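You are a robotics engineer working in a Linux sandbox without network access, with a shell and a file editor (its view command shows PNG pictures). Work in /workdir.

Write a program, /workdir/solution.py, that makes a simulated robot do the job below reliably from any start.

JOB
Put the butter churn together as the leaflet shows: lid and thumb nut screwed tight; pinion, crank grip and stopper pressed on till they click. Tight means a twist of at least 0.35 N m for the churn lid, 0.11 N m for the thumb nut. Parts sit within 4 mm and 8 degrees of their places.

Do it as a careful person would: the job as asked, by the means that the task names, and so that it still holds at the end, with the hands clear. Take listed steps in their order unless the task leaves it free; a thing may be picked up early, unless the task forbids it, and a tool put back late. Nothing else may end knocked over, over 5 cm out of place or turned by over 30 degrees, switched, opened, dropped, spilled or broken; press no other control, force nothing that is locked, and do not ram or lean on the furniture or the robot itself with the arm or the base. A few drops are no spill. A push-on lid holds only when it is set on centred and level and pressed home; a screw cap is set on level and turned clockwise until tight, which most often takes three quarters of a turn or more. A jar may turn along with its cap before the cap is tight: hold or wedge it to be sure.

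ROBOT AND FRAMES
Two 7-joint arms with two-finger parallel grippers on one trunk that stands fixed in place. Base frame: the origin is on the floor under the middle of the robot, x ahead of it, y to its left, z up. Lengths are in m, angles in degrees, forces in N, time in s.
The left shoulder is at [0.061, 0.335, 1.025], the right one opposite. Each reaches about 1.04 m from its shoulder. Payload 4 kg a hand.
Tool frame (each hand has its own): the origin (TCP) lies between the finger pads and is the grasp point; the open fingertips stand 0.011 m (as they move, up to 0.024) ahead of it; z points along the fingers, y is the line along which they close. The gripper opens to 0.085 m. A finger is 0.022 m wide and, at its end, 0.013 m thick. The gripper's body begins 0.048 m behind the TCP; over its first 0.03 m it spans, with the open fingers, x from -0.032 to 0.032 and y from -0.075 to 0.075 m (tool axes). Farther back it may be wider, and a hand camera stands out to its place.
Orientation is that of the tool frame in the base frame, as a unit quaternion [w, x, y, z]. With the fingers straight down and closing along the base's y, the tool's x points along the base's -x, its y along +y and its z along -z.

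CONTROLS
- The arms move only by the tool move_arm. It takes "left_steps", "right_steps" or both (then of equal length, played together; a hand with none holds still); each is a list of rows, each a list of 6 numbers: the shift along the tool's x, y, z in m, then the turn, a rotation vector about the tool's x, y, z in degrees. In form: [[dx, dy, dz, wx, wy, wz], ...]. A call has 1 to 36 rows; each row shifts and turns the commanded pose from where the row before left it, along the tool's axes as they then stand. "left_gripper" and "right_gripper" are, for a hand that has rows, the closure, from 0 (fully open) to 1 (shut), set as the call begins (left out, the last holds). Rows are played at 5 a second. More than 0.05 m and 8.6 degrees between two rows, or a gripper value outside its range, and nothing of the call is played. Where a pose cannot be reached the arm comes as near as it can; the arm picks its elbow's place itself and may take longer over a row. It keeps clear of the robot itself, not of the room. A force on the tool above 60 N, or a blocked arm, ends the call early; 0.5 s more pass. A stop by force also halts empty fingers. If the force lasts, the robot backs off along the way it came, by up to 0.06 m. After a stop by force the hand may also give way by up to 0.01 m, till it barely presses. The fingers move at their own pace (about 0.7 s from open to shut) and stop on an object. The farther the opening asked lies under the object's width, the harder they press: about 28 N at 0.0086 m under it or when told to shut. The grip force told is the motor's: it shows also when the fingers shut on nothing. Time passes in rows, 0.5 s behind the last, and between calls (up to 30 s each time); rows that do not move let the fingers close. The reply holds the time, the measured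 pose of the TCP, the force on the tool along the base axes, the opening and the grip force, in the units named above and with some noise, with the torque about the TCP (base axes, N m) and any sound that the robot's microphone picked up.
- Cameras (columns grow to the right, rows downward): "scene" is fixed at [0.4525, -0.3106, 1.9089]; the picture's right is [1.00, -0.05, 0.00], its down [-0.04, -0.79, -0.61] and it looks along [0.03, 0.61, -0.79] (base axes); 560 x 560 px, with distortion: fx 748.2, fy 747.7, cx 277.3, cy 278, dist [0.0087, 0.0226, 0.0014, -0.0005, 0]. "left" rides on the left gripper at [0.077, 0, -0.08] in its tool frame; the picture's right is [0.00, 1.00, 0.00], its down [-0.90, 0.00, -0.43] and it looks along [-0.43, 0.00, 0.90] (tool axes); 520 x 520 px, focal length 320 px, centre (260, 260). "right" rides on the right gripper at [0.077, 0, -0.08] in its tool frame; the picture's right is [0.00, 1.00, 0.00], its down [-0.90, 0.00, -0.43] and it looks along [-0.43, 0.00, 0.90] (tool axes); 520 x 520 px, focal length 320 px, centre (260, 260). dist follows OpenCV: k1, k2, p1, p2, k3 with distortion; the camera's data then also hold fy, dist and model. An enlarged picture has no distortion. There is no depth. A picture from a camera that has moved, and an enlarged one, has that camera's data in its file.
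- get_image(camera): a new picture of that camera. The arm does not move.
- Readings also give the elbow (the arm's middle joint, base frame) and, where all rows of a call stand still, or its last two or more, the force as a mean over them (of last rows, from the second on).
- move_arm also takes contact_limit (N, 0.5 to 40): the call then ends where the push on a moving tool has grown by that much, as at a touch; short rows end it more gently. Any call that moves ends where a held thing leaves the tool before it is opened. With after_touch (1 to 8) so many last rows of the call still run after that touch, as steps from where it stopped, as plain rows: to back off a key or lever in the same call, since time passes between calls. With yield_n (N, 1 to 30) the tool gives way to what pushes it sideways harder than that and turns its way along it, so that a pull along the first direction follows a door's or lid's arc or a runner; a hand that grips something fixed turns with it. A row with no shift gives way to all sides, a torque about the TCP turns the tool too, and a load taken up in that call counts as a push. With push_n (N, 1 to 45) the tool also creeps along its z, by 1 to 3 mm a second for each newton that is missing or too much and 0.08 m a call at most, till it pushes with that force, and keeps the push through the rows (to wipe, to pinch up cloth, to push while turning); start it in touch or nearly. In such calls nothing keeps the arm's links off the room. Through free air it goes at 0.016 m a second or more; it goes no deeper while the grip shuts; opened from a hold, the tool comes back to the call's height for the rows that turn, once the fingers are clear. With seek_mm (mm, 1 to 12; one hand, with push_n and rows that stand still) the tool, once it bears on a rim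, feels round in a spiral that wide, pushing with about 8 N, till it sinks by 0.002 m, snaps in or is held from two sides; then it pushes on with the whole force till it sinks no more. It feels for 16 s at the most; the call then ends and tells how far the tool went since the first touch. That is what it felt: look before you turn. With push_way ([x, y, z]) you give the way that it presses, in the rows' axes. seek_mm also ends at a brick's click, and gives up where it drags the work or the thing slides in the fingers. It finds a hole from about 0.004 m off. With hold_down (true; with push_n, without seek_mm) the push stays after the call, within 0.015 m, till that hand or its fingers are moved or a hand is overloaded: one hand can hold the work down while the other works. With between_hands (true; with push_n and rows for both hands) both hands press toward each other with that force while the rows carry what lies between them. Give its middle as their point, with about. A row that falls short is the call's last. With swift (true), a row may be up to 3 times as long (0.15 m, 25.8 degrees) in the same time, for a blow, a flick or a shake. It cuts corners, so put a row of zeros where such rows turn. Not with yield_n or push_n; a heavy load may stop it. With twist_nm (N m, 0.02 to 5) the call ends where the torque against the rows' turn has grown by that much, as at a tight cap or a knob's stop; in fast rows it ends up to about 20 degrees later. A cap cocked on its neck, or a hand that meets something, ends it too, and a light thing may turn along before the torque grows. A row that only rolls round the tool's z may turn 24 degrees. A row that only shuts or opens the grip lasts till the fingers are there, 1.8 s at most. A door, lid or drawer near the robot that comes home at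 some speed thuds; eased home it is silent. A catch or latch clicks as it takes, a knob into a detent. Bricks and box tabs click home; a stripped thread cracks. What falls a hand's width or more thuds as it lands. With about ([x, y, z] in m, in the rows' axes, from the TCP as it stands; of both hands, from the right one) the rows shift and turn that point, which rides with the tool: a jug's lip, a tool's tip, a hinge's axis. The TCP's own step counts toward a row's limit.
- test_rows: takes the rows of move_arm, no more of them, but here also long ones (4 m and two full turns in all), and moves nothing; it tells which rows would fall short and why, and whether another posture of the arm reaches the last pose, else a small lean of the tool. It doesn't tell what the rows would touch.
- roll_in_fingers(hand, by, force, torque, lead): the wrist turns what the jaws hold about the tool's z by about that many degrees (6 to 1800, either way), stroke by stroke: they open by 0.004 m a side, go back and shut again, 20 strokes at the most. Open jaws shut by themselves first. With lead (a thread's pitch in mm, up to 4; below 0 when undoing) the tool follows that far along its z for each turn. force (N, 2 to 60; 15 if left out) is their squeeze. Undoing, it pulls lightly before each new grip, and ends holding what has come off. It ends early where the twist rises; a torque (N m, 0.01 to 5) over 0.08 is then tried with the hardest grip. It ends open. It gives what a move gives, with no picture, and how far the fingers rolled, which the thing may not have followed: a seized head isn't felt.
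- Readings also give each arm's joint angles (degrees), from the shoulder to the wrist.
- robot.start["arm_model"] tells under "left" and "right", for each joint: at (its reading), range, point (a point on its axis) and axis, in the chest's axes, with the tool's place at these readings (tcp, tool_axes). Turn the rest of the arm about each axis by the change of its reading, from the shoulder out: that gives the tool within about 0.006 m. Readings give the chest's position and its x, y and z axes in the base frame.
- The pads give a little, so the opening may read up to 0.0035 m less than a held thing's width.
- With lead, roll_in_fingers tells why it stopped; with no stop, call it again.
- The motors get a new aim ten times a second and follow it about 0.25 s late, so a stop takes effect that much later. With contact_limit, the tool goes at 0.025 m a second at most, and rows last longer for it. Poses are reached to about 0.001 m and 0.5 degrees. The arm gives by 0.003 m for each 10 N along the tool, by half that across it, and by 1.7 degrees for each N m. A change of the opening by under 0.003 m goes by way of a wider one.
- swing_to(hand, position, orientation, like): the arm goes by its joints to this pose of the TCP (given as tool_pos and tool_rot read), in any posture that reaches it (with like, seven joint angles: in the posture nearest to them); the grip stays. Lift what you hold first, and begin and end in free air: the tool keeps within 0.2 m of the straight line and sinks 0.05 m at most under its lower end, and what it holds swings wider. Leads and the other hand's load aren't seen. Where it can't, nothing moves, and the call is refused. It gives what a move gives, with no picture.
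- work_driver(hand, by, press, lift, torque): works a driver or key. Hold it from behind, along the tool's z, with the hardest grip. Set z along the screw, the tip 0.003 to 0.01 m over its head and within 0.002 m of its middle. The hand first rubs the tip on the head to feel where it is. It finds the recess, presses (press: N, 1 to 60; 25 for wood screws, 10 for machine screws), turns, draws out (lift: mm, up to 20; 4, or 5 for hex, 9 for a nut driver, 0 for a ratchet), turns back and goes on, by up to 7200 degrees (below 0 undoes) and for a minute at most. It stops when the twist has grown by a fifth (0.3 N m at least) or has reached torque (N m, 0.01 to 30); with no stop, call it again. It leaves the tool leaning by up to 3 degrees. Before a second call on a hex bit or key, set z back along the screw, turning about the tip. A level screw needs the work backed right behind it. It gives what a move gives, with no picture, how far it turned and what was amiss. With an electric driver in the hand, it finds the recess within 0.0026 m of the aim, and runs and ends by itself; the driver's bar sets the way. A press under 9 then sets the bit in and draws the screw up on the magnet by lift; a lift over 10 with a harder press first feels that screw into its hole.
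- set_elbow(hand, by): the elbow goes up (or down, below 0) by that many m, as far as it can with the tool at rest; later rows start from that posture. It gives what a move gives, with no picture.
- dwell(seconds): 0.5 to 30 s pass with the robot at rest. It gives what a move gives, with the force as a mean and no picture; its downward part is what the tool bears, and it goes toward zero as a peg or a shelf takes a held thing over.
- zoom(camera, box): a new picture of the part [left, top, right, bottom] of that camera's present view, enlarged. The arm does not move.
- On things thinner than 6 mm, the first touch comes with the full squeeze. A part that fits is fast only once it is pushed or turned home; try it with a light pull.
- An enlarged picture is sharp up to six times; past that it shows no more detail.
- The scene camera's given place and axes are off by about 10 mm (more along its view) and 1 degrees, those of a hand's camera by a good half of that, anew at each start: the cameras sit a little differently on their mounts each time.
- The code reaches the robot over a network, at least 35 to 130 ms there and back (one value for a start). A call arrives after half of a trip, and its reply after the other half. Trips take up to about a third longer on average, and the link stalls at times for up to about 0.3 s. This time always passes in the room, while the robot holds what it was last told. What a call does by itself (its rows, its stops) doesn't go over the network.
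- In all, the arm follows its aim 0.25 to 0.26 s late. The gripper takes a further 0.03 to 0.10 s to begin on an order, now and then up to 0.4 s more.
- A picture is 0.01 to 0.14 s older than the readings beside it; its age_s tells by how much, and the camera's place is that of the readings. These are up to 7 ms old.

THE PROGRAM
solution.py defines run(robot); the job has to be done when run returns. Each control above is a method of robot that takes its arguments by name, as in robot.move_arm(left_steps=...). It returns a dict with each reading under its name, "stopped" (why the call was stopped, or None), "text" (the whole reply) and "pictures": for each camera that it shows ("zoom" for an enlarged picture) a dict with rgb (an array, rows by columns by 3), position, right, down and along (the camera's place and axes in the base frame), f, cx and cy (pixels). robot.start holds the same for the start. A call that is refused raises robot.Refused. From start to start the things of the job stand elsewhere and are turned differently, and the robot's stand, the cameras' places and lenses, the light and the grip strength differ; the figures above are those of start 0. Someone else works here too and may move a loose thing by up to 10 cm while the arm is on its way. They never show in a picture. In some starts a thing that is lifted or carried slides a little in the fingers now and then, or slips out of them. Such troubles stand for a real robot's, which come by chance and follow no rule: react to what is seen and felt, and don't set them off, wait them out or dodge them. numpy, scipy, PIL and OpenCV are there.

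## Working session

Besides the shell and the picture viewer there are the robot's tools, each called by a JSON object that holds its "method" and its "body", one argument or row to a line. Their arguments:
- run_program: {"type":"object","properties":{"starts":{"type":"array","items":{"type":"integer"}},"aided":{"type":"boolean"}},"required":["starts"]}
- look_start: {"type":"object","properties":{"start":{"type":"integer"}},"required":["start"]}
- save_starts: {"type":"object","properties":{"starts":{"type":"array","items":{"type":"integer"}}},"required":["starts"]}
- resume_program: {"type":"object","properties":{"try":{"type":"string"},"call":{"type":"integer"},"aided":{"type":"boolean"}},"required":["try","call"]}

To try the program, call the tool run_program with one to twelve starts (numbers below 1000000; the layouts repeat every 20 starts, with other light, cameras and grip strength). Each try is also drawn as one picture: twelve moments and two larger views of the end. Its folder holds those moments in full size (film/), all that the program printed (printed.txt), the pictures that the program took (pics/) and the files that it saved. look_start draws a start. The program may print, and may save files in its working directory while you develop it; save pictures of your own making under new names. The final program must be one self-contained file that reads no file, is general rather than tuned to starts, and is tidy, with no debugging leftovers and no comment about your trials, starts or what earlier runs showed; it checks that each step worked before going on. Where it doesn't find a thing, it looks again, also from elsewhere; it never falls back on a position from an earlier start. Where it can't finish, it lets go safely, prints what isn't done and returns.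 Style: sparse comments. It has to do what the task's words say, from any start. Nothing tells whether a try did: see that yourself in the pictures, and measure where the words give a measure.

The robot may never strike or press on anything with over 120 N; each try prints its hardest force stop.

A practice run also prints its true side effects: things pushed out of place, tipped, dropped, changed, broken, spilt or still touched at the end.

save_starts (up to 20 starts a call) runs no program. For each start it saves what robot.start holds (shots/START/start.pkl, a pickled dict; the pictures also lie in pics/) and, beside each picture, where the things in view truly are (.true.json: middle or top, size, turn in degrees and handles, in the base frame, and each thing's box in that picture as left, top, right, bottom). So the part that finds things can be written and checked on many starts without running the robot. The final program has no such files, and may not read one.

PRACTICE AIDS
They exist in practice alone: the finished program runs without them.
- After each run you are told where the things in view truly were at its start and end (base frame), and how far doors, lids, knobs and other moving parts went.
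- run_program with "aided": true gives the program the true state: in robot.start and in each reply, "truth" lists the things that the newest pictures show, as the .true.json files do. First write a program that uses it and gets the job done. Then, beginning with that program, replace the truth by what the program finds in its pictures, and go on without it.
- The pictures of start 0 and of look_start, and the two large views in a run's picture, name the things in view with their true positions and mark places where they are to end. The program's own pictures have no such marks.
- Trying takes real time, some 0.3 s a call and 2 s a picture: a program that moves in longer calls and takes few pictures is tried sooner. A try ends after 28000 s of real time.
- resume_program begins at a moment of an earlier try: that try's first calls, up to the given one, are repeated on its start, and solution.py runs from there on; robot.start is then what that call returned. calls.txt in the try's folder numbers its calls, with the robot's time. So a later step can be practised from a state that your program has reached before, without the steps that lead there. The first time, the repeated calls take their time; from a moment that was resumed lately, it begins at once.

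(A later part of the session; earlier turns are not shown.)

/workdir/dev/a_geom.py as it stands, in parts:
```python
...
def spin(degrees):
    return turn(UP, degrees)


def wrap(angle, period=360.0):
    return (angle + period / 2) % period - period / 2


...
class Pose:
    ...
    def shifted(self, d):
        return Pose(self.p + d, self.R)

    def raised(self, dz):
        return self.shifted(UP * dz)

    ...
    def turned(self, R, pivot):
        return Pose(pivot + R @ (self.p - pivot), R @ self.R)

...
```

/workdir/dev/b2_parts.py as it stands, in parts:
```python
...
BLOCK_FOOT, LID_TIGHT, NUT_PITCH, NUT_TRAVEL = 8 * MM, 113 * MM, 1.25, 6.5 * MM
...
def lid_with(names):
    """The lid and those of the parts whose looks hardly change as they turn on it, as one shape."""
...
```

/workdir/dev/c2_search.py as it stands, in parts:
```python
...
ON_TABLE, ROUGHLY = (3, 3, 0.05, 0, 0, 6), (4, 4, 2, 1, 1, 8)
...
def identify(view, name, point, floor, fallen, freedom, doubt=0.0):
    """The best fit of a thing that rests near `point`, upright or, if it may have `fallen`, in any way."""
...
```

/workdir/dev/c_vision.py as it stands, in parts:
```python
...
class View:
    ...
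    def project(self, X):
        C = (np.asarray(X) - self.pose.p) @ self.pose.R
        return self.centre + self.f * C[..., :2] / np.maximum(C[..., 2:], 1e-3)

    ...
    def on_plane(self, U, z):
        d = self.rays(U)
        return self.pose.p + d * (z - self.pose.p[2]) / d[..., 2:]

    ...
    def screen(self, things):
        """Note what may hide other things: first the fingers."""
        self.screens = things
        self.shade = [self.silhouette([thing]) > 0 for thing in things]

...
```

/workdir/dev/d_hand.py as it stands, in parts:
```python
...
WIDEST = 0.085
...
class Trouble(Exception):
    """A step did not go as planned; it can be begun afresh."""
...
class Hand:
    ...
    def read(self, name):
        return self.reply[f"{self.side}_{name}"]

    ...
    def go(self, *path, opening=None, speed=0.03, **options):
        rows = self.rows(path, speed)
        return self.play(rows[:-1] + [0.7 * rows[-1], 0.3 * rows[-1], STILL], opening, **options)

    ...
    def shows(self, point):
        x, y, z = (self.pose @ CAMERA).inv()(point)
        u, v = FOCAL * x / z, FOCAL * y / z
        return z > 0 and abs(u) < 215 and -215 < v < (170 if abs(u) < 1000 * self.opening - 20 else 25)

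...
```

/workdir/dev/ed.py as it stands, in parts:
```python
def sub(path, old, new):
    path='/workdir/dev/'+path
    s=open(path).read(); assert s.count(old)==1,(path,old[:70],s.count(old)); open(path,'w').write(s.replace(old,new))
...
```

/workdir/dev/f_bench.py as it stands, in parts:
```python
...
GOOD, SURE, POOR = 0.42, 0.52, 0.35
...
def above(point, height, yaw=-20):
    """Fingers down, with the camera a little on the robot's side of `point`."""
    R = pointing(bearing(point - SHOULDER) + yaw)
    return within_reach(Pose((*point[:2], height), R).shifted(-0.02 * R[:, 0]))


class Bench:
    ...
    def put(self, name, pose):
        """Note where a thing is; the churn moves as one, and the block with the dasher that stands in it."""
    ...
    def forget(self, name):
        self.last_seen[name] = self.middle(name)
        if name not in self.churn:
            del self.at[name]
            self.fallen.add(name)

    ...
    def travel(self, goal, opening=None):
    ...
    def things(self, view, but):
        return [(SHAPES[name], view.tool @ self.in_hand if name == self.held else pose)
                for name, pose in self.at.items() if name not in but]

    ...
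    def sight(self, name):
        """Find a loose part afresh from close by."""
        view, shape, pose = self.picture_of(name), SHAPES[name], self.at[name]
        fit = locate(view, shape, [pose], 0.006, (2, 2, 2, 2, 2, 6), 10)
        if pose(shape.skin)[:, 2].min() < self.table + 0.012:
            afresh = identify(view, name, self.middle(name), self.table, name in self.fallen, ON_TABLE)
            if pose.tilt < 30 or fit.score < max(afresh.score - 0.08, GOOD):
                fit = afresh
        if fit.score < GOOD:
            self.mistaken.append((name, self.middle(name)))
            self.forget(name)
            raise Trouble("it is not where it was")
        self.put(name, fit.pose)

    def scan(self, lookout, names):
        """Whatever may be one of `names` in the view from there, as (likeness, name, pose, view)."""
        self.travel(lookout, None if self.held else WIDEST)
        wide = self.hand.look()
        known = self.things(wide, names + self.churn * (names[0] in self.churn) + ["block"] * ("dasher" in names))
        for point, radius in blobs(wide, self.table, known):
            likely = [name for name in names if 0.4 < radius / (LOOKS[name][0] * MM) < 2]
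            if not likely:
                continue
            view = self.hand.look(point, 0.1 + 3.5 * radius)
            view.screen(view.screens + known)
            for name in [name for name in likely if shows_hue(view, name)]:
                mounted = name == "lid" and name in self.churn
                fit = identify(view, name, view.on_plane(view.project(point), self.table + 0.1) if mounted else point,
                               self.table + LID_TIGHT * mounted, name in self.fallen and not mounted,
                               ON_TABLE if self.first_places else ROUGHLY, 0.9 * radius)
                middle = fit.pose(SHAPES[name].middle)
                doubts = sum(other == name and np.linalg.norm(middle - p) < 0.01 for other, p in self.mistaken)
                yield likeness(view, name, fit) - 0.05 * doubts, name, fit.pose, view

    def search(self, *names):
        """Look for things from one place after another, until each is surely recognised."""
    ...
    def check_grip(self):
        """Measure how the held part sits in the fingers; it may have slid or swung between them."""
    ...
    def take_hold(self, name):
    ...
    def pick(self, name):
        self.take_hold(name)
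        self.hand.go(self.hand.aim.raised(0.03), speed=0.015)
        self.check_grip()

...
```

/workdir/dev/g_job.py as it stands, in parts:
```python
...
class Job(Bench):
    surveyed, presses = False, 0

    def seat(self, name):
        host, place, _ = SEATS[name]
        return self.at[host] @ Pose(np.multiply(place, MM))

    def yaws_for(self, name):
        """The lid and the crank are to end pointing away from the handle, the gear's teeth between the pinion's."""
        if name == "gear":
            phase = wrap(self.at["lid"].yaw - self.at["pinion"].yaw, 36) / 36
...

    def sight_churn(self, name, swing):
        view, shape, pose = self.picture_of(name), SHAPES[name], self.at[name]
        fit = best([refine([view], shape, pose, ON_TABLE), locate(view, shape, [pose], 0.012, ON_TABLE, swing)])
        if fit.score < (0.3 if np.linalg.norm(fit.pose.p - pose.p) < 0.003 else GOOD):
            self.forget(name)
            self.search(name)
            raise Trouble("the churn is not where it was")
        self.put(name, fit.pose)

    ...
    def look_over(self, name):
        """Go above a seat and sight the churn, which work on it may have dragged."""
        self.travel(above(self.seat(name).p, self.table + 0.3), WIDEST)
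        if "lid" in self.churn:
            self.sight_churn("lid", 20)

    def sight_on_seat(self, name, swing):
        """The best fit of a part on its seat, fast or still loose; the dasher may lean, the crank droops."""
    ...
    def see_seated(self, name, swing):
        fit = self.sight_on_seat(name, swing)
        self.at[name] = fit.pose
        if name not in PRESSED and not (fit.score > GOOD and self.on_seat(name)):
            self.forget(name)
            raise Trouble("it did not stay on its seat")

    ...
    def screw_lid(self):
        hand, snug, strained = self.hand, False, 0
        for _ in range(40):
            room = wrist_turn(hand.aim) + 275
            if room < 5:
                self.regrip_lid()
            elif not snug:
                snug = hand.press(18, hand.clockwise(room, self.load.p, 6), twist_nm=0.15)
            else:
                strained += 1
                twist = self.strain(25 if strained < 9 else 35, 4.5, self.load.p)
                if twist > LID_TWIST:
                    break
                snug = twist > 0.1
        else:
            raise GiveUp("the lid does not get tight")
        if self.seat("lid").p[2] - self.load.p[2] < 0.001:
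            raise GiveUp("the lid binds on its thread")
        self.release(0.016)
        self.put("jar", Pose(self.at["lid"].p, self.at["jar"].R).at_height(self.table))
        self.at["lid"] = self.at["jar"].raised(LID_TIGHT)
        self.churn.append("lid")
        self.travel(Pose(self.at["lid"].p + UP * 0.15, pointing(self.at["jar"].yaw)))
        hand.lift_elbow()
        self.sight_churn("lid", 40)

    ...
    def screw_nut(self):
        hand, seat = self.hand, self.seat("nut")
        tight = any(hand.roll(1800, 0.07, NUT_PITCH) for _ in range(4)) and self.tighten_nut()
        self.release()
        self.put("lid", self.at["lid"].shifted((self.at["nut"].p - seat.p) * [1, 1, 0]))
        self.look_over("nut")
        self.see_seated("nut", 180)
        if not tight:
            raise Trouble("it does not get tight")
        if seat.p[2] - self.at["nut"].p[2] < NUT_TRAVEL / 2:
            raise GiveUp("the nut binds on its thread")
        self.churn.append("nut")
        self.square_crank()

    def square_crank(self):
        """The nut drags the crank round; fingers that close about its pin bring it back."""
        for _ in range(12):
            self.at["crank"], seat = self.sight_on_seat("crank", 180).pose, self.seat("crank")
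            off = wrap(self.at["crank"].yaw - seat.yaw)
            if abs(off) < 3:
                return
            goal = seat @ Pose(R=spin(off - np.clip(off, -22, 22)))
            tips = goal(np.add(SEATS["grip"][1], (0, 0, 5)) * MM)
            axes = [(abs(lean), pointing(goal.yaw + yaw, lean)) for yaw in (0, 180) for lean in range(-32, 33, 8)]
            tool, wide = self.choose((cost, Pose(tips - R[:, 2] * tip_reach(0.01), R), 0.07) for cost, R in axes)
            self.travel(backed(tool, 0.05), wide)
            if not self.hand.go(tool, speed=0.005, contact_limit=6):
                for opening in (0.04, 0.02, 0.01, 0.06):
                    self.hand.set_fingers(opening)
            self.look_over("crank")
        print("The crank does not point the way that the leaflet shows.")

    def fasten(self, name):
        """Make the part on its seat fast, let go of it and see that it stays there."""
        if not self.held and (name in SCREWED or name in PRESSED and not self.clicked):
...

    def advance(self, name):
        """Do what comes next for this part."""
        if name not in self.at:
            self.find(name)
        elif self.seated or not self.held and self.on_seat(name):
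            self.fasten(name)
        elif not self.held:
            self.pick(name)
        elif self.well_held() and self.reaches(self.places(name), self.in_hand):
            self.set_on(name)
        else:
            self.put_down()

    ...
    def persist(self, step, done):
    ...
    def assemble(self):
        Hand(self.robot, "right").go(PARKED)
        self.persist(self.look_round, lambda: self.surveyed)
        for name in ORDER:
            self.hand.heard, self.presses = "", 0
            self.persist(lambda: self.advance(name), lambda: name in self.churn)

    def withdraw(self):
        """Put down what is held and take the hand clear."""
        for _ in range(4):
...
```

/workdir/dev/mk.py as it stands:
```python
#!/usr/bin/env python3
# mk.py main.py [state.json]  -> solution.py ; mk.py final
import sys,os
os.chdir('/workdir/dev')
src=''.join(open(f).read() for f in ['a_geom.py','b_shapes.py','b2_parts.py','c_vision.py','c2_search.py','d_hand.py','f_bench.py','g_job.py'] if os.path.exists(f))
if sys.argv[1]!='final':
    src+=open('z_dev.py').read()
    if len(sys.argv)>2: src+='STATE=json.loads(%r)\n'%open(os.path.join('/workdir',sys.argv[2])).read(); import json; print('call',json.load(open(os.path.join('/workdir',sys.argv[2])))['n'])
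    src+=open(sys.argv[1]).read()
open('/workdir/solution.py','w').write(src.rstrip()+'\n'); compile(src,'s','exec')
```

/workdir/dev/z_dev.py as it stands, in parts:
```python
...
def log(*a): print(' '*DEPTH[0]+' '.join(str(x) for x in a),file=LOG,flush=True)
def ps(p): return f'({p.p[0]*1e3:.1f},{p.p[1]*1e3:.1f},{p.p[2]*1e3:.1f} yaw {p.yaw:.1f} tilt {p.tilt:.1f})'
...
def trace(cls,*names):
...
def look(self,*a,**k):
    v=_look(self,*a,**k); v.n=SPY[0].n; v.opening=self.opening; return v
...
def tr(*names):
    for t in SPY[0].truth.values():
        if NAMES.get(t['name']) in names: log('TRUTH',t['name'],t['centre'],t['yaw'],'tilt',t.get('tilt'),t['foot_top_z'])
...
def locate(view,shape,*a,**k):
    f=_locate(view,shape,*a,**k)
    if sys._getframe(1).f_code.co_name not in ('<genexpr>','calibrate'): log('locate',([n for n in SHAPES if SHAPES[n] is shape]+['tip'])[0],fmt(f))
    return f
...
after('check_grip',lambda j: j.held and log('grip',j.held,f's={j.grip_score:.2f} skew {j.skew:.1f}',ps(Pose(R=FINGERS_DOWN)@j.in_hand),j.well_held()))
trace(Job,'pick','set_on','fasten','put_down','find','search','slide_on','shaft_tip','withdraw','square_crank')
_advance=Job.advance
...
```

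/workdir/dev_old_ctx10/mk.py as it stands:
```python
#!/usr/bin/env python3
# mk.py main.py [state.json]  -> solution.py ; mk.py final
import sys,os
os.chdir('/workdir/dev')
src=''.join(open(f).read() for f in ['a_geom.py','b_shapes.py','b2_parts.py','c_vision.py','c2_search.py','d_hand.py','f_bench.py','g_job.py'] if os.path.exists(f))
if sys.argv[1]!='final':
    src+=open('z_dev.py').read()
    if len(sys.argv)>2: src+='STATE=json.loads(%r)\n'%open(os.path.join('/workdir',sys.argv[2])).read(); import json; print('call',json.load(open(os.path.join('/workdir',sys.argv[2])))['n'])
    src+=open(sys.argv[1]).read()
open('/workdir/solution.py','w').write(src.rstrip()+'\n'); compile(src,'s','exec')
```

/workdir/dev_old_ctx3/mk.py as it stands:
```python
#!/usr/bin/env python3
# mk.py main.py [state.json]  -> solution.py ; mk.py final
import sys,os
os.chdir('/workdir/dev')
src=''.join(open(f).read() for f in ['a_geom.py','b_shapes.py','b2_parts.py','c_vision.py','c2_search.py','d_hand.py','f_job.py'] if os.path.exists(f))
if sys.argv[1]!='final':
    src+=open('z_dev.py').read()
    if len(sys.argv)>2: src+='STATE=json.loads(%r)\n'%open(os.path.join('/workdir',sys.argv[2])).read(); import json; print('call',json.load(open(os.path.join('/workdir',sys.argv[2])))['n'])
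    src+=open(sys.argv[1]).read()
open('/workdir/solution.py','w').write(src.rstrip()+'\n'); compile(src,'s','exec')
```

View /workdir/v/a.png

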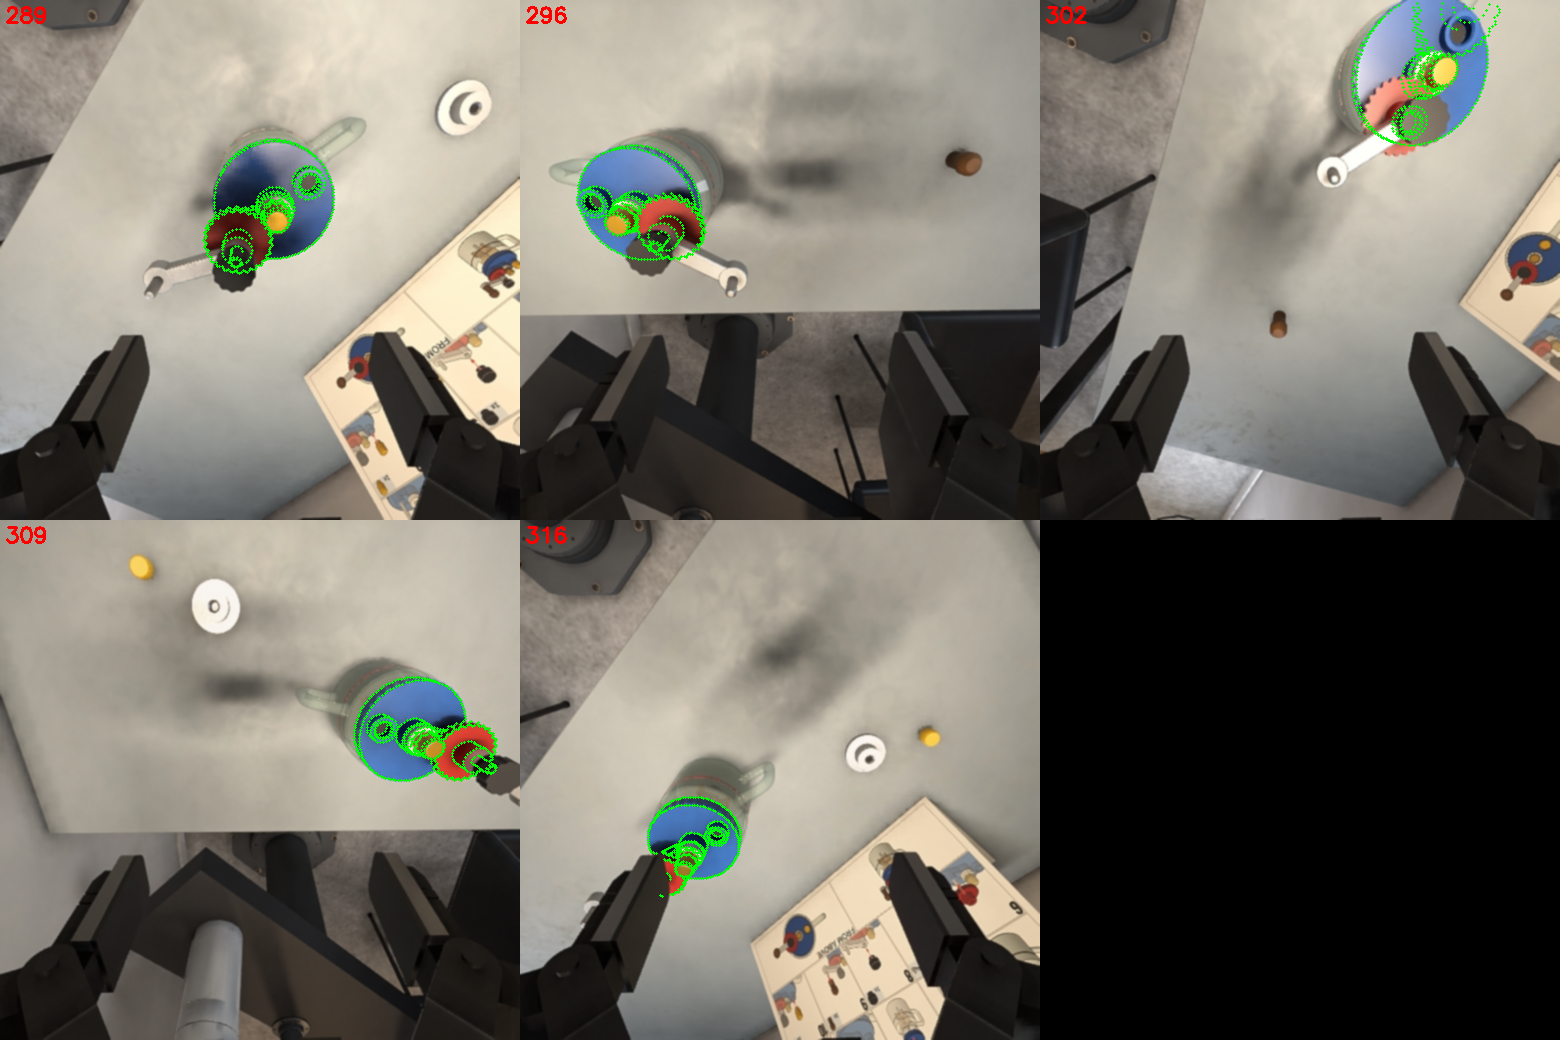

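```bash
cd /workdir; cat > /tmp/e.py <<'EOF'
exec(open('/workdir/dev/ed.py').read())
s=open('/workdir/dev/b2_parts.py').read()
open('/workdir/dev/b2_parts.py','w').write(s.rstrip('\n')+'\n\n\n')
sub('f_bench.py','''                mounted = name == "lid" and name in self.churn
                fit = identify(view, name, view.on_plane(view.project(point), self.table + 0.1) if mounted else point,
                               self.table + LID_TIGHT * mounted, name in self.fallen and not mounted,
                               ON_TABLE if self.first_places else ROUGHLY, 0.9 * radius)
''','''                fit = identify(view, name, point, self.table, name in self.fallen,
                               ON_TABLE if self.first_places else ROUGHLY, 0.9 * radius)
''')
sub('g_job.py','''    surveyed, presses = False, 0
''','''    surveyed, squared, presses = False, False, 0
''')
sub('g_job.py','''    def sight_churn(self, name, swing):
''','''    def find_lid(self):
        """Look down on the churn from one side after another, however it may have been moved or turned."""
        shape, top = lid_with(self.churn), POOR
        for yaw in (-20, -90, -160):
            self.travel(above(self.at["lid"].p, self.table + 0.32, yaw), None if self.held else WIDEST)
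            view = self.hand.look()
            view.screen(view.screens + self.things(view, set(self.at) - {self.held}))
            fit = locate(view, shape, [self.at["lid"]], 0.11, ON_TABLE, 180)
            if fit.score > top:
                top = fit.score
                self.put("lid", fit.pose)
            if top > SURE:
                break

    def sight_churn(self, name, swing):
''')
sub('g_job.py','''            self.forget(name)
            self.search(name)
            raise Trouble("the churn is not where it was")
''','''            self.forget(name)
            self.find_lid() if name == "lid" else self.search(name)
            raise Trouble("the churn is not where it was")
''')
sub('g_job.py','''        self.sight_churn("lid", 40)''','''        self.sight_churn("lid", 180)''')
sub('g_job.py','''        self.look_over("nut")
        self.see_seated("nut", 180)
''','''        self.find_lid()
        self.look_over("nut")
        self.see_seated("nut", 180)
''')
sub('g_job.py','''        self.churn.append("nut")
        self.square_crank()
''','''        self.churn.append("nut")
''')
sub('g_job.py','''        for _ in range(12):
            self.at["crank"], seat = self.sight_on_seat("crank", 180).pose, self.seat("crank")
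            off = wrap(self.at["crank"].yaw - seat.yaw)
            if abs(off) < 3:
                return
''','''        for _ in range(12):
            self.look_over("crank")
            self.at["crank"], seat = self.sight_on_seat("crank", 180).pose, self.seat("crank")
            off = wrap(self.at["crank"].yaw - seat.yaw)
            if abs(off) < 3:
                break
''')
sub('g_job.py','''            self.look_over("crank")
        print("The crank does not point the way that the leaflet shows.")
''','''        else:
            print("The crank does not point the way that the leaflet shows.")
        self.squared = True
''')
sub('g_job.py','''    def advance(self, name):
''','''    def take_off(self, name):
        """Lift a part that seems to sit badly on the churn; if it does not come away, it is fast on its seat."""
        self.take_hold(name)
        grasp = self.hand.aim
        self.seated = bool(self.hand.go(grasp.raised(0.03), speed=0.003, contact_limit=3))
        self.hand.go(grasp, speed=0.003) if self.seated else self.check_grip()

    def advance(self, name):
''')
sub('g_job.py','''            self.pick(name)
''','''            self.take_off(name) if self.at[name].p[2] > self.table + 0.1 else self.pick(name)
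''')
sub('g_job.py','''            self.persist(lambda: self.advance(name), lambda: name in self.churn)
''','''            self.persist(lambda: self.advance(name), lambda: name in self.churn)
            if name == "nut":
                self.persist(self.square_crank, lambda: self.squared)
''')
sub('z_dev.py',"trace(Job,'pick',","trace(Job,'take_off','find_lid','pick',")
EOF
python3 /tmp/e.py; cat dev/e15.py; tail -c 300 dev/b2_parts.py | cat -A | tail -5; head -c 100 dev/c_vision.py | cat -A
```

```text
_sq=Job.square_crank
def sq(self):
    ang=[-110,120,-170][int(self.at['jar'].p[0]*1e4)%3]; log('STRESS turn crank',ang)
    self.seat=lambda n: Job.seat(self,n) @ Pose(R=spin(ang*(n=='crank')))
    try: _sq(self)
    finally: del self.seat
    tr('crank'); _sq(self)
Job.square_crank=sq
            solid.pose = Pose(np.multiply(SEATS[name][1], MM)) @ solid.pose$
            solids.append(solid)$
    return Shape(solids, 360)$
$
$
# ------------------------------------------------------------------ vision$
$
EDGE_CONTRAST = 0.015$
$
```

```bash
cd /workdir; cat > dev/e17.py <<'EOF'
rng=np.random.default_rng(); DONE=set()
_sc=Job.sight_churn
def sc(self,name,swing):
    key=self.held
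    if key and key not in DONE:
        DONE.add(key)
        if rng.random()<0.5:
            d=spin(rng.uniform(0,360))[:,0]*rng.uniform(0.02,0.09); a=rng.uniform(-180,180); old=self.at[name]
            log('STRESS move belief',key,name,d,round(a),'true',ps(old))
            self.put(name,old.turned(spin(a),old.p).shifted(d))
    return _sc(self,name,swing)
Job.sight_churn=sc
_fa=Job.fasten
def fa(self,name):
    _fa(self,name)
    if name in ('nut','gear') and ('off',name) not in DONE:
        DONE.add(('off',name)); log('STRESS take off',name)
        self.churn.remove(name); self.take_off(name); log('seated',self.seated); tr('jar')
Job.fasten=fa
EOF
python3 dev/mk.py e17.py
```

```text
(no output)
```

{"method": "run_program", "body": {
  "starts": [107,108,109,111,112],
  "aided": true
}}

```text
start 107: the program ran to its end; ended at 129 s after 102 calls; force stops 0; side effects: churn dasher is still touched; picture: runs/046_start107/film.png
truly, at the start (base frame, m): churn jar middle [0.54, 0.548, 0.802], turned -22.0 degrees; churn dasher middle [0.459, 0.704, 0.829], turned 24.0 degrees; shaft bush middle [0.462, 0.422, 0.75], turned 14.0 degrees; drive gear middle [0.26, 0.608, 0.752], turned 49.0 degrees; churn crank middle [0.549, 0.286, 0.756], turned -43.0 degrees; churn lid middle [0.713, 0.402, 0.782], turned -20.0 degrees; pinion gear middle [0.298, 0.48, 0.75], turned 33.0 degrees; thumb nut middle [0.624, 0.327, 0.751], turned 79.0 degrees; crank grip middle [0.81, 0.301, 0.762], turned 76.0 degrees; stopper middle [0.358, 0.729, 0.754], turned 54.0 degrees; dasher block middle [0.459, 0.704, 0.754], turned 24.0 degrees
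truly, at the end (base frame, m): churn jar middle [0.54, 0.548, 0.802], turned -22.0 degrees; churn dasher middle [0.565, 0.537, 0.966], turned 22.0 degrees; shaft bush middle [0.462, 0.422, 0.75], turned 14.0 degrees; drive gear middle [0.26, 0.608, 0.752], turned 49.0 degrees; churn crank middle [0.549, 0.286, 0.756], turned -43.0 degrees; churn lid middle [0.713, 0.402, 0.782], turned -20.0 degrees; pinion gear middle [0.298, 0.48, 0.75], turned 33.0 degrees; thumb nut middle [0.624, 0.327, 0.751], turned 79.0 degrees; crank grip middle [0.81, 0.301, 0.762], turned 76.0 degrees; stopper middle [0.358, 0.729, 0.754], turned 54.0 degrees; churn leaflet middle [0.756, 0.718, 0.873], turned -29.0 degrees; dasher block middle [0.459, 0.704, 0.754], turned 24.0 degrees
Stopped: the arm cannot get there. Not fitted: dasher, lid, bush, pinion, gear, crank, nut, grip, stopper
Withdrawing: the arm cannot get there
Withdrawing: the arm cannot get there
Withdrawing: the arm cannot get there
Withdrawing: the arm cannot get there
dasher@95:T the churn is not where it wa; dasher@102:T it has slid in the fingers; dasher@102:G the arm cannot get there

start 108: the program ran to its end; ended at 742 s after 341 calls; force stops 0; side effects: none; picture: runs/046_start108/film.png
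truly, at the start (base frame, m): churn jar middle [0.551, 0.511, 0.802], turned -21.0 degrees; churn dasher middle [0.444, 0.679, 0.829], turned 41.0 degrees; shaft bush middle [0.344, 0.449, 0.75], turned 15.0 degrees; drive gear middle [0.309, 0.644, 0.752], turned 23.0 degrees; churn crank middle [0.485, 0.312, 0.756], turned -21.0 degrees; churn lid middle [0.678, 0.367, 0.782], turned 3.0 degrees; pinion gear middle [0.404, 0.586, 0.75], turned 19.0 degrees; thumb nut middle [0.585, 0.275, 0.751], turned 50.0 degrees; crank grip middle [0.783, 0.302, 0.762], turned 41.0 degrees; stopper middle [0.334, 0.731, 0.754], turned 74.0 degrees; dasher block middle [0.444, 0.679, 0.754], turned 41.0 degrees; churn leaflet middle [0.666, 0.752, 0.873], turned -57.0 degrees
truly, at the end (base frame, m): churn jar middle [0.55, 0.51, 0.802], turned -22.0 degrees; churn dasher middle [0.575, 0.5, 0.828], turned 19.0 degrees; shaft bush middle [0.575, 0.5, 0.883], turned -13.0 degrees; drive gear middle [0.609, 0.489, 0.906], turned -12.0 degrees; churn crank middle [0.637, 0.477, 0.934], turned -23.0 degrees; churn lid middle [0.575, 0.5, 0.896], turned -17.0 degrees; pinion gear middle [0.575, 0.5, 0.904], turned -17.0 degrees; thumb nut middle [0.609, 0.489, 0.942], turned -54.0 degrees; crank grip middle [0.665, 0.465, 0.951], turned 65.0 degrees; stopper middle [0.543, 0.51, 0.885], turned 38.0 degrees; dasher block middle [0.444, 0.679, 0.754], turned 41.0 degrees
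The churn is put together.
lid@80:T the churn is not where it wa; bush@134:T the churn is not where it wa; crank@218:T the churn is not where it wa; grip@310:T the churn is not where it wa

start 109: the program ran to its end; ended at 847 s after 440 calls; force stops 0; side effects: none; picture: runs/046_start109/film.png
truly, at the start (base frame, m): churn jar middle [0.566, 0.522, 0.802], turned -57.0 degrees; churn dasher middle [0.426, 0.667, 0.829], turned 71.0 degrees; shaft bush middle [0.413, 0.554, 0.75], turned 51.0 degrees; drive gear middle [0.27, 0.625, 0.752], turned 43.0 degrees; churn crank middle [0.475, 0.359, 0.756], turned -34.0 degrees; churn lid middle [0.694, 0.343, 0.782], turned -5.0 degrees; pinion gear middle [0.416, 0.497, 0.75], turned 29.0 degrees; thumb nut middle [0.587, 0.222, 0.751], turned 35.0 degrees; crank grip middle [0.823, 0.305, 0.762], turned 22.0 degrees; stopper middle [0.39, 0.785, 0.754], turned 9.0 degrees; dasher block middle [0.426, 0.667, 0.754], turned 71.0 degrees
truly, at the end (base frame, m): churn jar middle [0.568, 0.525, 0.802], turned -61.0 degrees; churn dasher middle [0.581, 0.501, 0.828], turned 82.0 degrees; shaft bush middle [0.581, 0.501, 0.883], turned 12.0 degrees; drive gear middle [0.548, 0.516, 0.906], turned 43.0 degrees; churn crank middle [0.522, 0.531, 0.934], turned 151.0 degrees; churn lid middle [0.58, 0.501, 0.896], turned 155.0 degrees; pinion gear middle [0.581, 0.501, 0.904], turned 1.0 degrees; thumb nut middle [0.548, 0.516, 0.942], turned -62.0 degrees; crank grip middle [0.495, 0.546, 0.951], turned 40.0 degrees; stopper middle [0.611, 0.487, 0.885], turned -57.0 degrees; dasher block middle [0.426, 0.668, 0.754], turned 71.0 degrees
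The churn is put together.
dasher@113:T the churn is not where it wa; pinion@200:T the churn is not where it wa; gear@221:L it left the fingers; gear@242:T the churn is not where it wa; crank@292:T the churn is not where it wa; crank@296:T it has slid in the fingers; stopper@426:T the churn is not where it wa

start 111: the program ran to its end; ended at 844 s after 430 calls; force stops 0; side effects: none; picture: runs/046_start111/film.png
truly, at the start (base frame, m): churn jar middle [0.579, 0.514, 0.802], turned -38.0 degrees; churn dasher middle [0.437, 0.593, 0.829], turned 42.0 degrees; shaft bush middle [0.459, 0.49, 0.75], turned 18.0 degrees; drive gear middle [0.32, 0.638, 0.752], turned 66.0 degrees; churn crank middle [0.465, 0.374, 0.756], turned -42.0 degrees; churn lid middle [0.707, 0.355, 0.782], turned 3.0 degrees; pinion gear middle [0.307, 0.545, 0.75], turned 66.0 degrees; thumb nut middle [0.621, 0.277, 0.751], turned 54.0 degrees; crank grip middle [0.589, 0.205, 0.762], turned 70.0 degrees; stopper middle [0.372, 0.57, 0.754], turned 41.0 degrees; dasher block middle [0.437, 0.593, 0.754], turned 42.0 degrees; churn leaflet middle [0.743, 0.652, 0.873], turned -56.0 degrees
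truly, at the end (base frame, m): churn jar middle [0.589, 0.52, 0.802], turned -21.0 degrees; churn dasher middle [0.614, 0.51, 0.828], turned 46.0 degrees; shaft bush middle [0.614, 0.51, 0.883], turned -16.0 degrees; drive gear middle [0.648, 0.499, 0.906], turned 53.0 degrees; churn crank middle [0.679, 0.501, 0.934], turned 5.0 degrees; churn lid middle [0.614, 0.51, 0.896], turned -19.0 degrees; pinion gear middle [0.614, 0.51, 0.904], turned 32.0 degrees; thumb nut middle [0.648, 0.498, 0.942], turned -26.0 degrees; crank grip middle [0.709, 0.504, 0.951], turned 143.0 degrees; stopper middle [0.582, 0.521, 0.885], turned 21.0 degrees; dasher block middle [0.437, 0.593, 0.754], turned 42.0 degrees
The churn is put together.
bush@128:T the churn is not where it wa; grip@289:T the churn is not where it wa; grip@318:T it does not click; grip@321:T it is not where it was; grip@365:T the fingers met something; grip@372:T the fingers met something

start 112: the program ran to its end; ended at 728 s after 355 calls; force stops 0; side effects: none; picture: runs/046_start112/film.png
truly, at the start (base frame, m): churn jar middle [0.483, 0.508, 0.802], turned -36.0 degrees; churn dasher middle [0.451, 0.698, 0.829], turned 68.0 degrees; shaft bush middle [0.349, 0.447, 0.75], turned 69.0 degrees; drive gear middle [0.242, 0.561, 0.752], turned 51.0 degrees; churn crank middle [0.562, 0.341, 0.756], turned -55.0 degrees; churn lid middle [0.698, 0.417, 0.782], turned -35.0 degrees; pinion gear middle [0.309, 0.531, 0.75], turned 9.0 degrees; thumb nut middle [0.642, 0.264, 0.751], turned 31.0 degrees; crank grip middle [0.636, 0.187, 0.762], turned 42.0 degrees; stopper middle [0.369, 0.611, 0.754], turned 44.0 degrees; dasher block middle [0.451, 0.698, 0.754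], turned 68.0 degrees
truly, at the end (base frame, m): churn jar middle [0.484, 0.502, 0.802], turned -39.0 degrees; churn dasher middle [0.505, 0.485, 0.828], turned 53.0 degrees; shaft bush middle [0.505, 0.485, 0.883], turned 60.0 degrees; drive gear middle [0.534, 0.464, 0.906], turned 7.0 degrees; churn crank middle [0.558, 0.446, 0.934], turned -37.0 degrees; churn lid middle [0.505, 0.486, 0.896], turned -35.0 degrees; pinion gear middle [0.505, 0.485, 0.904], turned -55.0 degrees; thumb nut middle [0.534, 0.465, 0.942], turned -71.0 degrees; crank grip middle [0.583, 0.428, 0.951], turned 48.0 degrees; stopper middle [0.477, 0.505, 0.885], turned -151.0 degrees
The churn is put together.
pinion@139:T the churn is not where it wa; grip@314:T the churn is not where it wa; stopper@337:T the churn is not where it wa
```

```bash
cd /workdir; cp dev/final_044.py solution.py; cat dev/cl.sh; grep -n "STRESS" runs/046_*/log.txt | cut -c1-170; bash dev/cl.sh runs/046_start107 80 110 | cut -c1-220
```

```text
#!/bin/bash
# cl.sh RUN firstcall lastcall [width]
awk -v a=$2 -v b=$3 '{ if (match($0,/#[0-9]+ t/)) n=substr($0,RSTART+1,RLENGTH-3)+0; if (n>=a && n<=b) print }' /workdir/runs/$1/log.txt | sed 's/ el \[[^]]*\]//; s/move_arm //; s/ q7 [-0-9.]*//; s/the force on the tool changed by as much as was asked.*/TOUCH/; s/(left hand)//; s/steps: //; s/contact_limit/cl/; s/{hand: left, by: 1800, force: 20, torque: 0.07, lead: 1.25}//' | cut -c1-${4:-170}
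runs/046_start107/log.txt:139: STRESS move belief dasher jar [-0.0342 -0.0099  0.    ] -23 true (564.0,538.2,740.1 yaw -21.9 tilt 0.0)
runs/046_start108/log.txt:147: STRESS move belief lid jar [0.009 0.065 0.   ] -46 true (574.0,501.5,739.8 yaw -21.0 tilt 0.0)
runs/046_start108/log.txt:222: STRESS move belief bush lid [ 0.0203 -0.0315  0.    ] -127 true (572.8,501.9,852.8 yaw -16.9 tilt 0.0)
runs/046_start108/log.txt:309:STRESS take off gear
runs/046_start108/log.txt:354: STRESS move belief crank lid [ 0.0223 -0.0041  0.    ] -154 true (573.2,501.9,852.8 yaw -16.4 tilt 0.0)
runs/046_start108/log.txt:423:STRESS take off nut
runs/046_start108/log.txt:482: STRESS move belief grip lid [ 0.0894 -0.0014  0.    ] 26 true (573.1,501.9,852.9 yaw -18.2 tilt 0.0)
runs/046_start109/log.txt:129: STRESS move belief dasher jar [-0.0024 -0.0497  0.    ] 7 true (582.1,499.9,740.6 yaw -57.4 tilt 0.0)
runs/046_start109/log.txt:257: STRESS move belief pinion lid [ 0.0336 -0.0598  0.    ] 76 true (584.4,499.4,853.6 yaw 158.9 tilt 0.0)
runs/046_start109/log.txt:370: STRESS move belief gear lid [-0.0223 -0.0172  0.    ] -3 true (584.7,499.0,853.6 yaw 158.8 tilt 0.0)
runs/046_start109/log.txt:396:STRESS take off gear
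runs/046_start109/log.txt:445: STRESS move belief crank lid [0.0108 0.0605 0.    ] -96 true (584.7,498.4,853.6 yaw 159.5 tilt 0.0)
runs/046_start109/log.txt:551:STRESS take off nut
runs/046_start109/log.txt:645: STRESS move belief stopper lid [0.0709 0.0463 0.    ] 19 true (582.2,501.5,853.6 yaw 154.5 tilt 0.0)
runs/046_start111/log.txt:212: STRESS move belief bush lid [ 0.0742 -0.0432  0.    ] -115 true (601.9,499.1,853.7 yaw -38.3 tilt 0.0)
runs/046_start111/log.txt:298:STRESS take off gear
runs/046_start111/log.txt:407:STRESS take off nut
runs/046_start111/log.txt:456: STRESS move belief grip lid [0.0193 0.0867 0.    ] 95 true (603.5,499.0,853.8 yaw -36.6 tilt 0.0)
runs/046_start112/log.txt:215: STRESS move belief pinion lid [-0.0287 -0.0551  0.    ] -93 true (503.7,489.3,853.4 yaw -32.0 tilt 0.0)
runs/046_start112/log.txt:266:STRESS take off gear
runs/046_start112/log.txt:394:STRESS take off nut
runs/046_start112/log.txt:465: STRESS move belief grip lid [-0.0135 -0.0176  0.    ] 7 true (503.5,484.7,853.4 yaw -34.3 tilt 0.0)
runs/046_start112/log.txt:503: STRESS move belief stopper lid [ 0.012  -0.0441  0.    ] 174 true (503.4,484.4,853.4 yaw -35.7 tilt 0.0)awk: fatal: cannot open file `/workdir/runs/runs/046_start107/log.txt' for reading: No such file or directory
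```

```bash
cd /workdir; grep -h -A8 "STRESS take off nut" runs/046_*/log.txt | sed -E 's/^ *//' | cut -c1-10 >/dev/null; for s in 108 109 111 112; do awk '/STRESS take off/{p=1} p{print} /^seated/{getline; print; p=0}' runs/046_start$s/log.txt | grep -v "^ *locate\|AT \|TRUTH [dt]" | sed -E 's/^ *//; s/\{[^}]*\}//; s/ q7.*el \[[^]]*\]//' | cut -c1-190 | tail -12; done; grep -h -A3 "> find_lid" runs/046_*/log.txt | grep locate | awk '{print $NF}' | tr '\n' ' '
```

```text
seated False
TRUTH churn jar [0.55, 0.512, 0.803] -21.0 tilt 0 [0.74, 0.865]
STRESS take off nut
> take_off nut
#264 t610.1 move_arm  (607.4,491.3,1024.9 yaw -20.3 tilt 0.3) F [0.5, 0.2, 0.0] Tz -0.01 w 0.0505
#266 t612.0 move_arm  (607.4,491.8,1005.3 yaw -20.3 tilt 0.3) F [-0.8, 0.0, -0.3] Tz -0.01 w 0.0505
#267 t614.6 move_arm  (607.4,490.5,964.6 yaw -20.0 tilt 0.4) F [-0.1, 0.8, 0.1] Tz -0.04 w 0.0505
#268 t615.8 move_arm  (607.8,491.2,964.8 yaw -20.0 tilt 0.3) F [1.6, 0.9, 0.5] Tz 0.0 w 0.0275
#269 t616.9 move_arm  (607.6,490.8,964.8 yaw -20.1 tilt 0.4) F [1.8, 0.9, 1.3] Tz -0.07 w 0.0275 stopped in row 2 (left hand): the force on the tool changed by as much as was asked; the comm
#270 t618.1 move_arm  (607.5,490.8,964.9 yaw -20.0 tilt 0.4) F [2.6, 0.3, -0.5] Tz -0.09 w 0.0275
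seated True
TRUTH churn jar [0.551, 0.511, 0.803] -23.0 tilt 0 [0.74, 0.865]
seated False
TRUTH churn jar [0.568, 0.521, 0.802] -57.0 tilt 0 [0.74, 0.865]
STRESS take off nut
> take_off nut
#358 t715.2 move_arm  (549.3,516.0,1025.0 yaw -19.8 tilt 0.5) F [0.6, -0.4, 0.4] Tz -0.05 w 0.0505
#360 t717.0 move_arm  (549.4,516.4,1006.7 yaw -19.8 tilt 0.5) F [-0.5, 0.5, 0.4] Tz 0.03 w 0.0505
#361 t719.8 move_arm  (548.7,517.6,966.0 yaw -20.3 tilt 0.2) F [-0.1, 0.0, 0.6] Tz 0.0 w 0.0505
#362 t720.9 move_arm  (548.1,516.9,966.4 yaw -20.4 tilt 0.2) F [-1.9, -2.1, 0.2] Tz -0.03 w 0.0271
#363 t722.0 move_arm  (548.0,516.4,966.3 yaw -20.4 tilt 0.2) F [-1.5, -0.8, 0.4] Tz -0.05 w 0.0271 stopped in row 2 (left hand): the force on the tool changed by as much as was asked; the co
#364 t723.1 move_arm  (549.3,516.7,966.6 yaw -19.9 tilt 0.2) F [-2.5, -2.6, 0.1] Tz -0.09 w 0.0271
seated True
TRUTH churn jar [0.568, 0.524, 0.803] -61.0 tilt 1 [0.74, 0.866]
seated False
TRUTH churn jar [0.581, 0.516, 0.802] -40.0 tilt 0 [0.74, 0.865]
STRESS take off nut
> take_off nut
#255 t568.3 move_arm  (631.5,476.5,1026.8 yaw -30.3 tilt 0.3) F [-0.1, 1.1, -0.9] Tz 0.02 w 0.0505
#257 t570.1 move_arm  (632.9,476.1,1005.3 yaw -30.3 tilt 0.5) F [-0.6, -0.3, 0.5] Tz 0.0 w 0.0505
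#258 t572.7 move_arm  (632.7,476.3,966.4 yaw -30.3 tilt 0.5) F [-0.4, 0.7, 0.6] Tz -0.04 w 0.0505
#259 t573.8 move_arm  (632.8,475.6,966.7 yaw -30.3 tilt 0.4) F [-0.5, -2.6, -0.7] Tz 0.02 w 0.0272
#260 t574.9 move_arm  (632.7,475.9,966.9 yaw -30.1 tilt 0.6) F [0.5, -2.2, 0.0] Tz 0.07 w 0.0272 stopped in row 3 (left hand): the force on the tool changed by as much as was asked; the comm
#261 t576.1 move_arm  (632.6,475.5,966.7 yaw -30.1 tilt 0.5) F [0.4, -1.5, 0.6] Tz 0.1 w 0.0272
seated True
TRUTH churn jar [0.582, 0.515, 0.803] -40.0 tilt 0 [0.74, 0.865]
seated False
TRUTH churn jar [0.484, 0.505, 0.802] -38.0 tilt 0 [0.74, 0.865]
STRESS take off nut
> take_off nut
#258 t566.9 move_arm  (533.1,463.4,1023.9 yaw -20.3 tilt 0.2) F [1.0, 0.8, -0.9] Tz 0.03 w 0.0501
#260 t568.7 move_arm  (532.4,464.0,1005.4 yaw -20.3 tilt 0.3) F [-0.3, 0.8, 0.2] Tz -0.01 w 0.0501
#261 t571.2 move_arm  (533.0,464.0,965.5 yaw -20.3 tilt 0.5) F [0.0, 0.0, 0.1] Tz -0.02 w 0.0501
#262 t572.4 move_arm  (533.6,464.9,965.9 yaw -20.3 tilt 0.6) F [1.8, 1.4, 0.8] Tz -0.02 w 0.0273
#263 t573.5 move_arm  (533.7,464.4,966.1 yaw -20.4 tilt 0.6) F [1.3, -1.4, -0.3] Tz -0.05 w 0.0273 stopped in row 3 (left hand): the force on the tool changed by as much as was asked; the co
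#264 t574.7 move_arm  (532.5,464.8,966.5 yaw -19.9 tilt 0.8) F [2.1, -0.7, 0.4] Tz -0.03 w 0.0273
seated True
TRUTH churn jar [0.485, 0.503, 0.803] -40.0 tilt 1 [0.739, 0.866]
s=0.70 s=0.57 s=0.54 s=0.54 s=0.52 s=0.77 s=0.65 s=0.60 s=0.64 s=0.60 s=0.55 s=0.57 s=0.56 s=0.69 s=0.56 s=0.57 s=0.62 s=0.61 
```

```bash
cd /workdir; bash dev/cl.sh 046_start107 76 110 200; echo ======; bash dev/cl.sh 046_start109 95 165 150 | grep -v "^ *#"
```

```text
 #77 t87.1 {11, gripper: 0.647} (458.2,706.4,961.9 yaw 0.3 tilt 0.3) F [0.3, -0.5, -0.2] Tz 0.0 w 0.0299
 #78 t88.0 {2} (458.3,706.4,962.1 yaw 0.3 tilt 0.3) F [-1.0, -0.1, -0.1] Tz -0.02 w 0.0299
 locate dasher Fit(460.2,703.7,747.9 yaw 23.7 tilt 0.6) s=0.65
 locate dasher Fit(459.3,703.6,748.1 yaw 23.6 tilt 0.0) s=0.64
 AT dasher (459.3,703.6,748.1 yaw 23.6 tilt 0.0) mid [0.4593 0.7036 0.8291]
 TRUTH churn dasher [0.459, 0.704, 0.829] 24.0 tilt 0 [0.748, 0.91]
 #80 t90.4 {3, cl: 6} (459.1,703.8,941.9 yaw -0.2 tilt 0.3) F [-0.5, 0.0, 0.2] Tz -0.01 w 0.0299
 #81 t93.0 {10, cl: 6} (459.2,704.1,901.5 yaw -0.1 tilt 0.3) F [0.4, 0.5, 0.1] Tz 0.0 w 0.0299
 #82 t94.1 {1, gripper: 1.0} (459.1,704.0,901.3 yaw -0.1 tilt 0.4) F [0.6, -0.1, -0.1] Tz 0.01 w 0.008
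 #83 t95.7 {5} (459.1,704.1,931.7 yaw -0.1 tilt 0.5) F [-0.9, 0.7, -1.4] Tz 0.01 w 0.008
 grip dasher s=0.64 skew 0.5 (1.2,-0.1,-153.1 yaw 23.4 tilt 0.5) True
> set_on dasher
 #85 t99.4 {15} (603.0,527.9,1043.3 yaw -15.3 tilt 0.3) F [0.4, 0.5, -1.0] Tz 0.01 w 0.008
 STRESS move belief dasher jar [-0.0342 -0.0099  0.    ] -23 true (564.0,538.2,740.1 yaw -21.9 tilt 0.0)
 locate jar Fit(543.8,540.7,740.1 yaw -38.8 tilt 0.0) s=0.15
 > search jar
  #87 t101.5 {6} (550.4,529.5,1050.2 yaw 2.5 tilt 0.2) F [-0.8, -0.5, -1.3] Tz 0.01 w 0.008
  locate jar Fit(550.0,740.9,740.1 yaw 133.4 tilt 0.0) s=0.17
  locate jar Fit(563.7,538.1,740.1 yaw 166.5 tilt 0.0) s=0.73
  scan jar:0.51@564,538,t0#90
  #91 t110.5 {31} (437.7,602.2,1080.1 yaw -134.8 tilt 0.1) F [-0.2, 1.2, -1.2] Tz 0.04 w 0.008
  #92 t111.4 {2} (437.8,602.2,1080.0 yaw -134.8 tilt 0.1) F [0.6, 0.3, -0.2] Tz 0.02 w 0.008
  locate jar Fit(563.7,538.1,740.1 yaw -21.5 tilt 0.0) s=0.73
  locate jar Fit(466.0,204.8,740.1 yaw 56.3 tilt 0.0) s=0.15
  scan jar:0.73@564,538,t0#94
  AT jar (563.7,538.1,740.1 yaw -21.5 tilt 0.0) mid [0.5637 0.5381 0.8041]
  TRUTH churn jar [0.54, 0.548, 0.802] -22.0 tilt 0 [0.74, 0.865]
 < search [] 
! set_on Trouble('the churn is not where it was')
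> set_on dasher
 #96 t121.2 {35} (605.5,540.4,1042.1 yaw 5.2 tilt 0.6) F [0.7, 0.8, -1.3] Tz 0.01 w 0.0076
 #97 t122.1 {2} (605.5,540.3,1042.3 yaw 5.2 tilt 0.6) F [-0.6, -0.6, -1.0] Tz 0.01 w 0.0076
 locate jar Fit(563.8,538.2,740.1 yaw -21.4 tilt 0.0) s=0.70
 grip dasher s=0.41 skew 0.3 (-1.2,-0.3,-157.2 yaw 22.5 tilt 0.3) True
 #100 t128.1 {5} (564.7,536.2,1041.7 yaw 6.0 tilt 0.4) F [-0.1, -0.6, -0.8] Tz 0.04 w 0.0076
 #101 t129.1 {2} (564.7,536.2,1041.7 yaw 6.0 tilt 0.4) F [0.0, 0.6, -1.3] Tz -0.01 w 0.0076
 grip dasher s=0.71 skew 96.3 (163.4,-0.3,20.1 yaw 104.8 tilt 96.3) False
! set_on Trouble('it has slid in the fingers')
> put_down
! put_down GiveUp('the arm cannot get there')
> withdraw
 > put_down
 ! put_down GiveUp('the arm cannot get there')
 > put_down
 ! put_down GiveUp('the arm cannot get there')
 > put_down
 ! put_down GiveUp('the arm cannot get there')
 > put_down
 ! put_down GiveUp('the arm cannot get there')
EVENTS dasher@95:T the churn is not where it wa dasher@102:T it has slid in the fingers dasher@102:G the arm cannot get there
RES 291 MB 61 s
======
locate jar Fit(582.1,499.9,740.6 yaw -57.4 tilt 0.0) s=0.65
> pick dasher
 locate dasher Fit(429.3,668.0,748.8 yaw -18.9 tilt 0.8) s=0.66
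 locate dasher Fit(428.3,668.0,748.6 yaw -18.9 tilt 0.0) s=0.63
 AT dasher (428.3,668.0,748.6 yaw -18.9 tilt 0.0) mid [0.4283 0.668  0.8296]
 TRUTH churn dasher [0.426, 0.667, 0.829] 71.0 tilt 0 [0.748, 0.91]
 grip dasher s=0.62 skew 0.5 (-2.3,-0.1,-157.4 yaw -18.7 tilt 0.5) True
> set_on dasher
 STRESS move belief dasher jar [-0.0024 -0.0497  0.    ] 7 true (582.1,499.9,740.6 yaw -57.4 tilt 0.0)
 locate jar Fit(592.2,458.3,740.6 yaw -49.6 tilt 0.0) s=0.10
 > search jar
  locate jar Fit(582.2,499.9,740.6 yaw 143.1 tilt 0.0) s=0.71
  scan jar:0.59@582,500,t0#113
  AT jar (582.2,499.9,740.6 yaw 143.1 tilt 0.0) mid [0.5822 0.4999 0.8046]
  TRUTH churn jar [0.566, 0.522, 0.802] -57.0 tilt 0 [0.74, 0.865]
 < search [] 
! set_on Trouble('the churn is not where it was')
> set_on dasher
 locate jar Fit(582.1,499.9,740.6 yaw 155.8 tilt 0.0) s=0.61
 grip dasher s=0.63 skew 0.8 (-1.9,-0.2,-157.6 yaw -18.9 tilt 0.8) True
 grip dasher s=0.65 skew 0.9 (-1.7,-0.2,-157.7 yaw -18.9 tilt 0.9) True
 > slide_on (582.1,499.9,747.1 yaw -4.2 tilt 0.0) (582.1,499.9,771.1 yaw -4.2 tilt 0.0)
 < slide_on True 
> fasten dasher
 locate dasher Fit(583.7,499.7,746.9 yaw -3.8 tilt 0.3) s=0.65
 TRUTH churn jar [0.566, 0.522, 0.802] -57.0 tilt 0 [0.74, 0.865]
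 TRUTH churn dasher [0.581, 0.499, 0.828] 86.0 tilt 0 [0.747, 0.909]
> pick lid
 locate lid Fit(695.0,343.8,740.7 yaw -4.6 tilt 0.7) s=0.63
 locate lid Fit(694.7,343.7,740.6 yaw -4.7 tilt 0.0) s=0.63
 AT lid (694.7,343.7,740.6 yaw -4.7 tilt 0.0) mid [0.6947 0.3437 0.7831]
 TRUTH churn lid [0.694, 0.343, 0.782] -5.0 tilt 0 [0.74, 0.825]
 grip lid s=0.59 skew 0.4 (-0.9,-0.1,-42.8 yaw -179.7 tilt 0.4) True
> set_on lid
 locate jar Fit(582.0,499.8,740.6 yaw 154.8 tilt 0.0) s=0.63
 > shaft_tip
 < shaft_tip [0.5824 0.4986 0.9091] 
 grip lid s=0.62 skew 0.4 (-0.7,0.1,-42.8 yaw -179.5 tilt 0.4) True
 grip lid s=0.61 skew 0.4 (-0.7,0.1,-42.9 yaw -179.4 tilt 0.4) True
 > slide_on (582.0,499.8,859.1 yaw 148.8 tilt 0.0) (582.4,498.6,895.1 yaw 148.8 tilt 0.0)
 < slide_on True 
> fasten lid
 locate lid Fit(584.7,499.3,853.6 yaw 158.9 tilt 0.0) s=0.59
 TRUTH churn jar [0.568, 0.522, 0.802] -57.0 tilt 0 [0.74, 0.865]
 TRUTH churn lid [0.583, 0.499, 0.896] 159.0 tilt 0 [0.853, 0.938]
> pick bush
```

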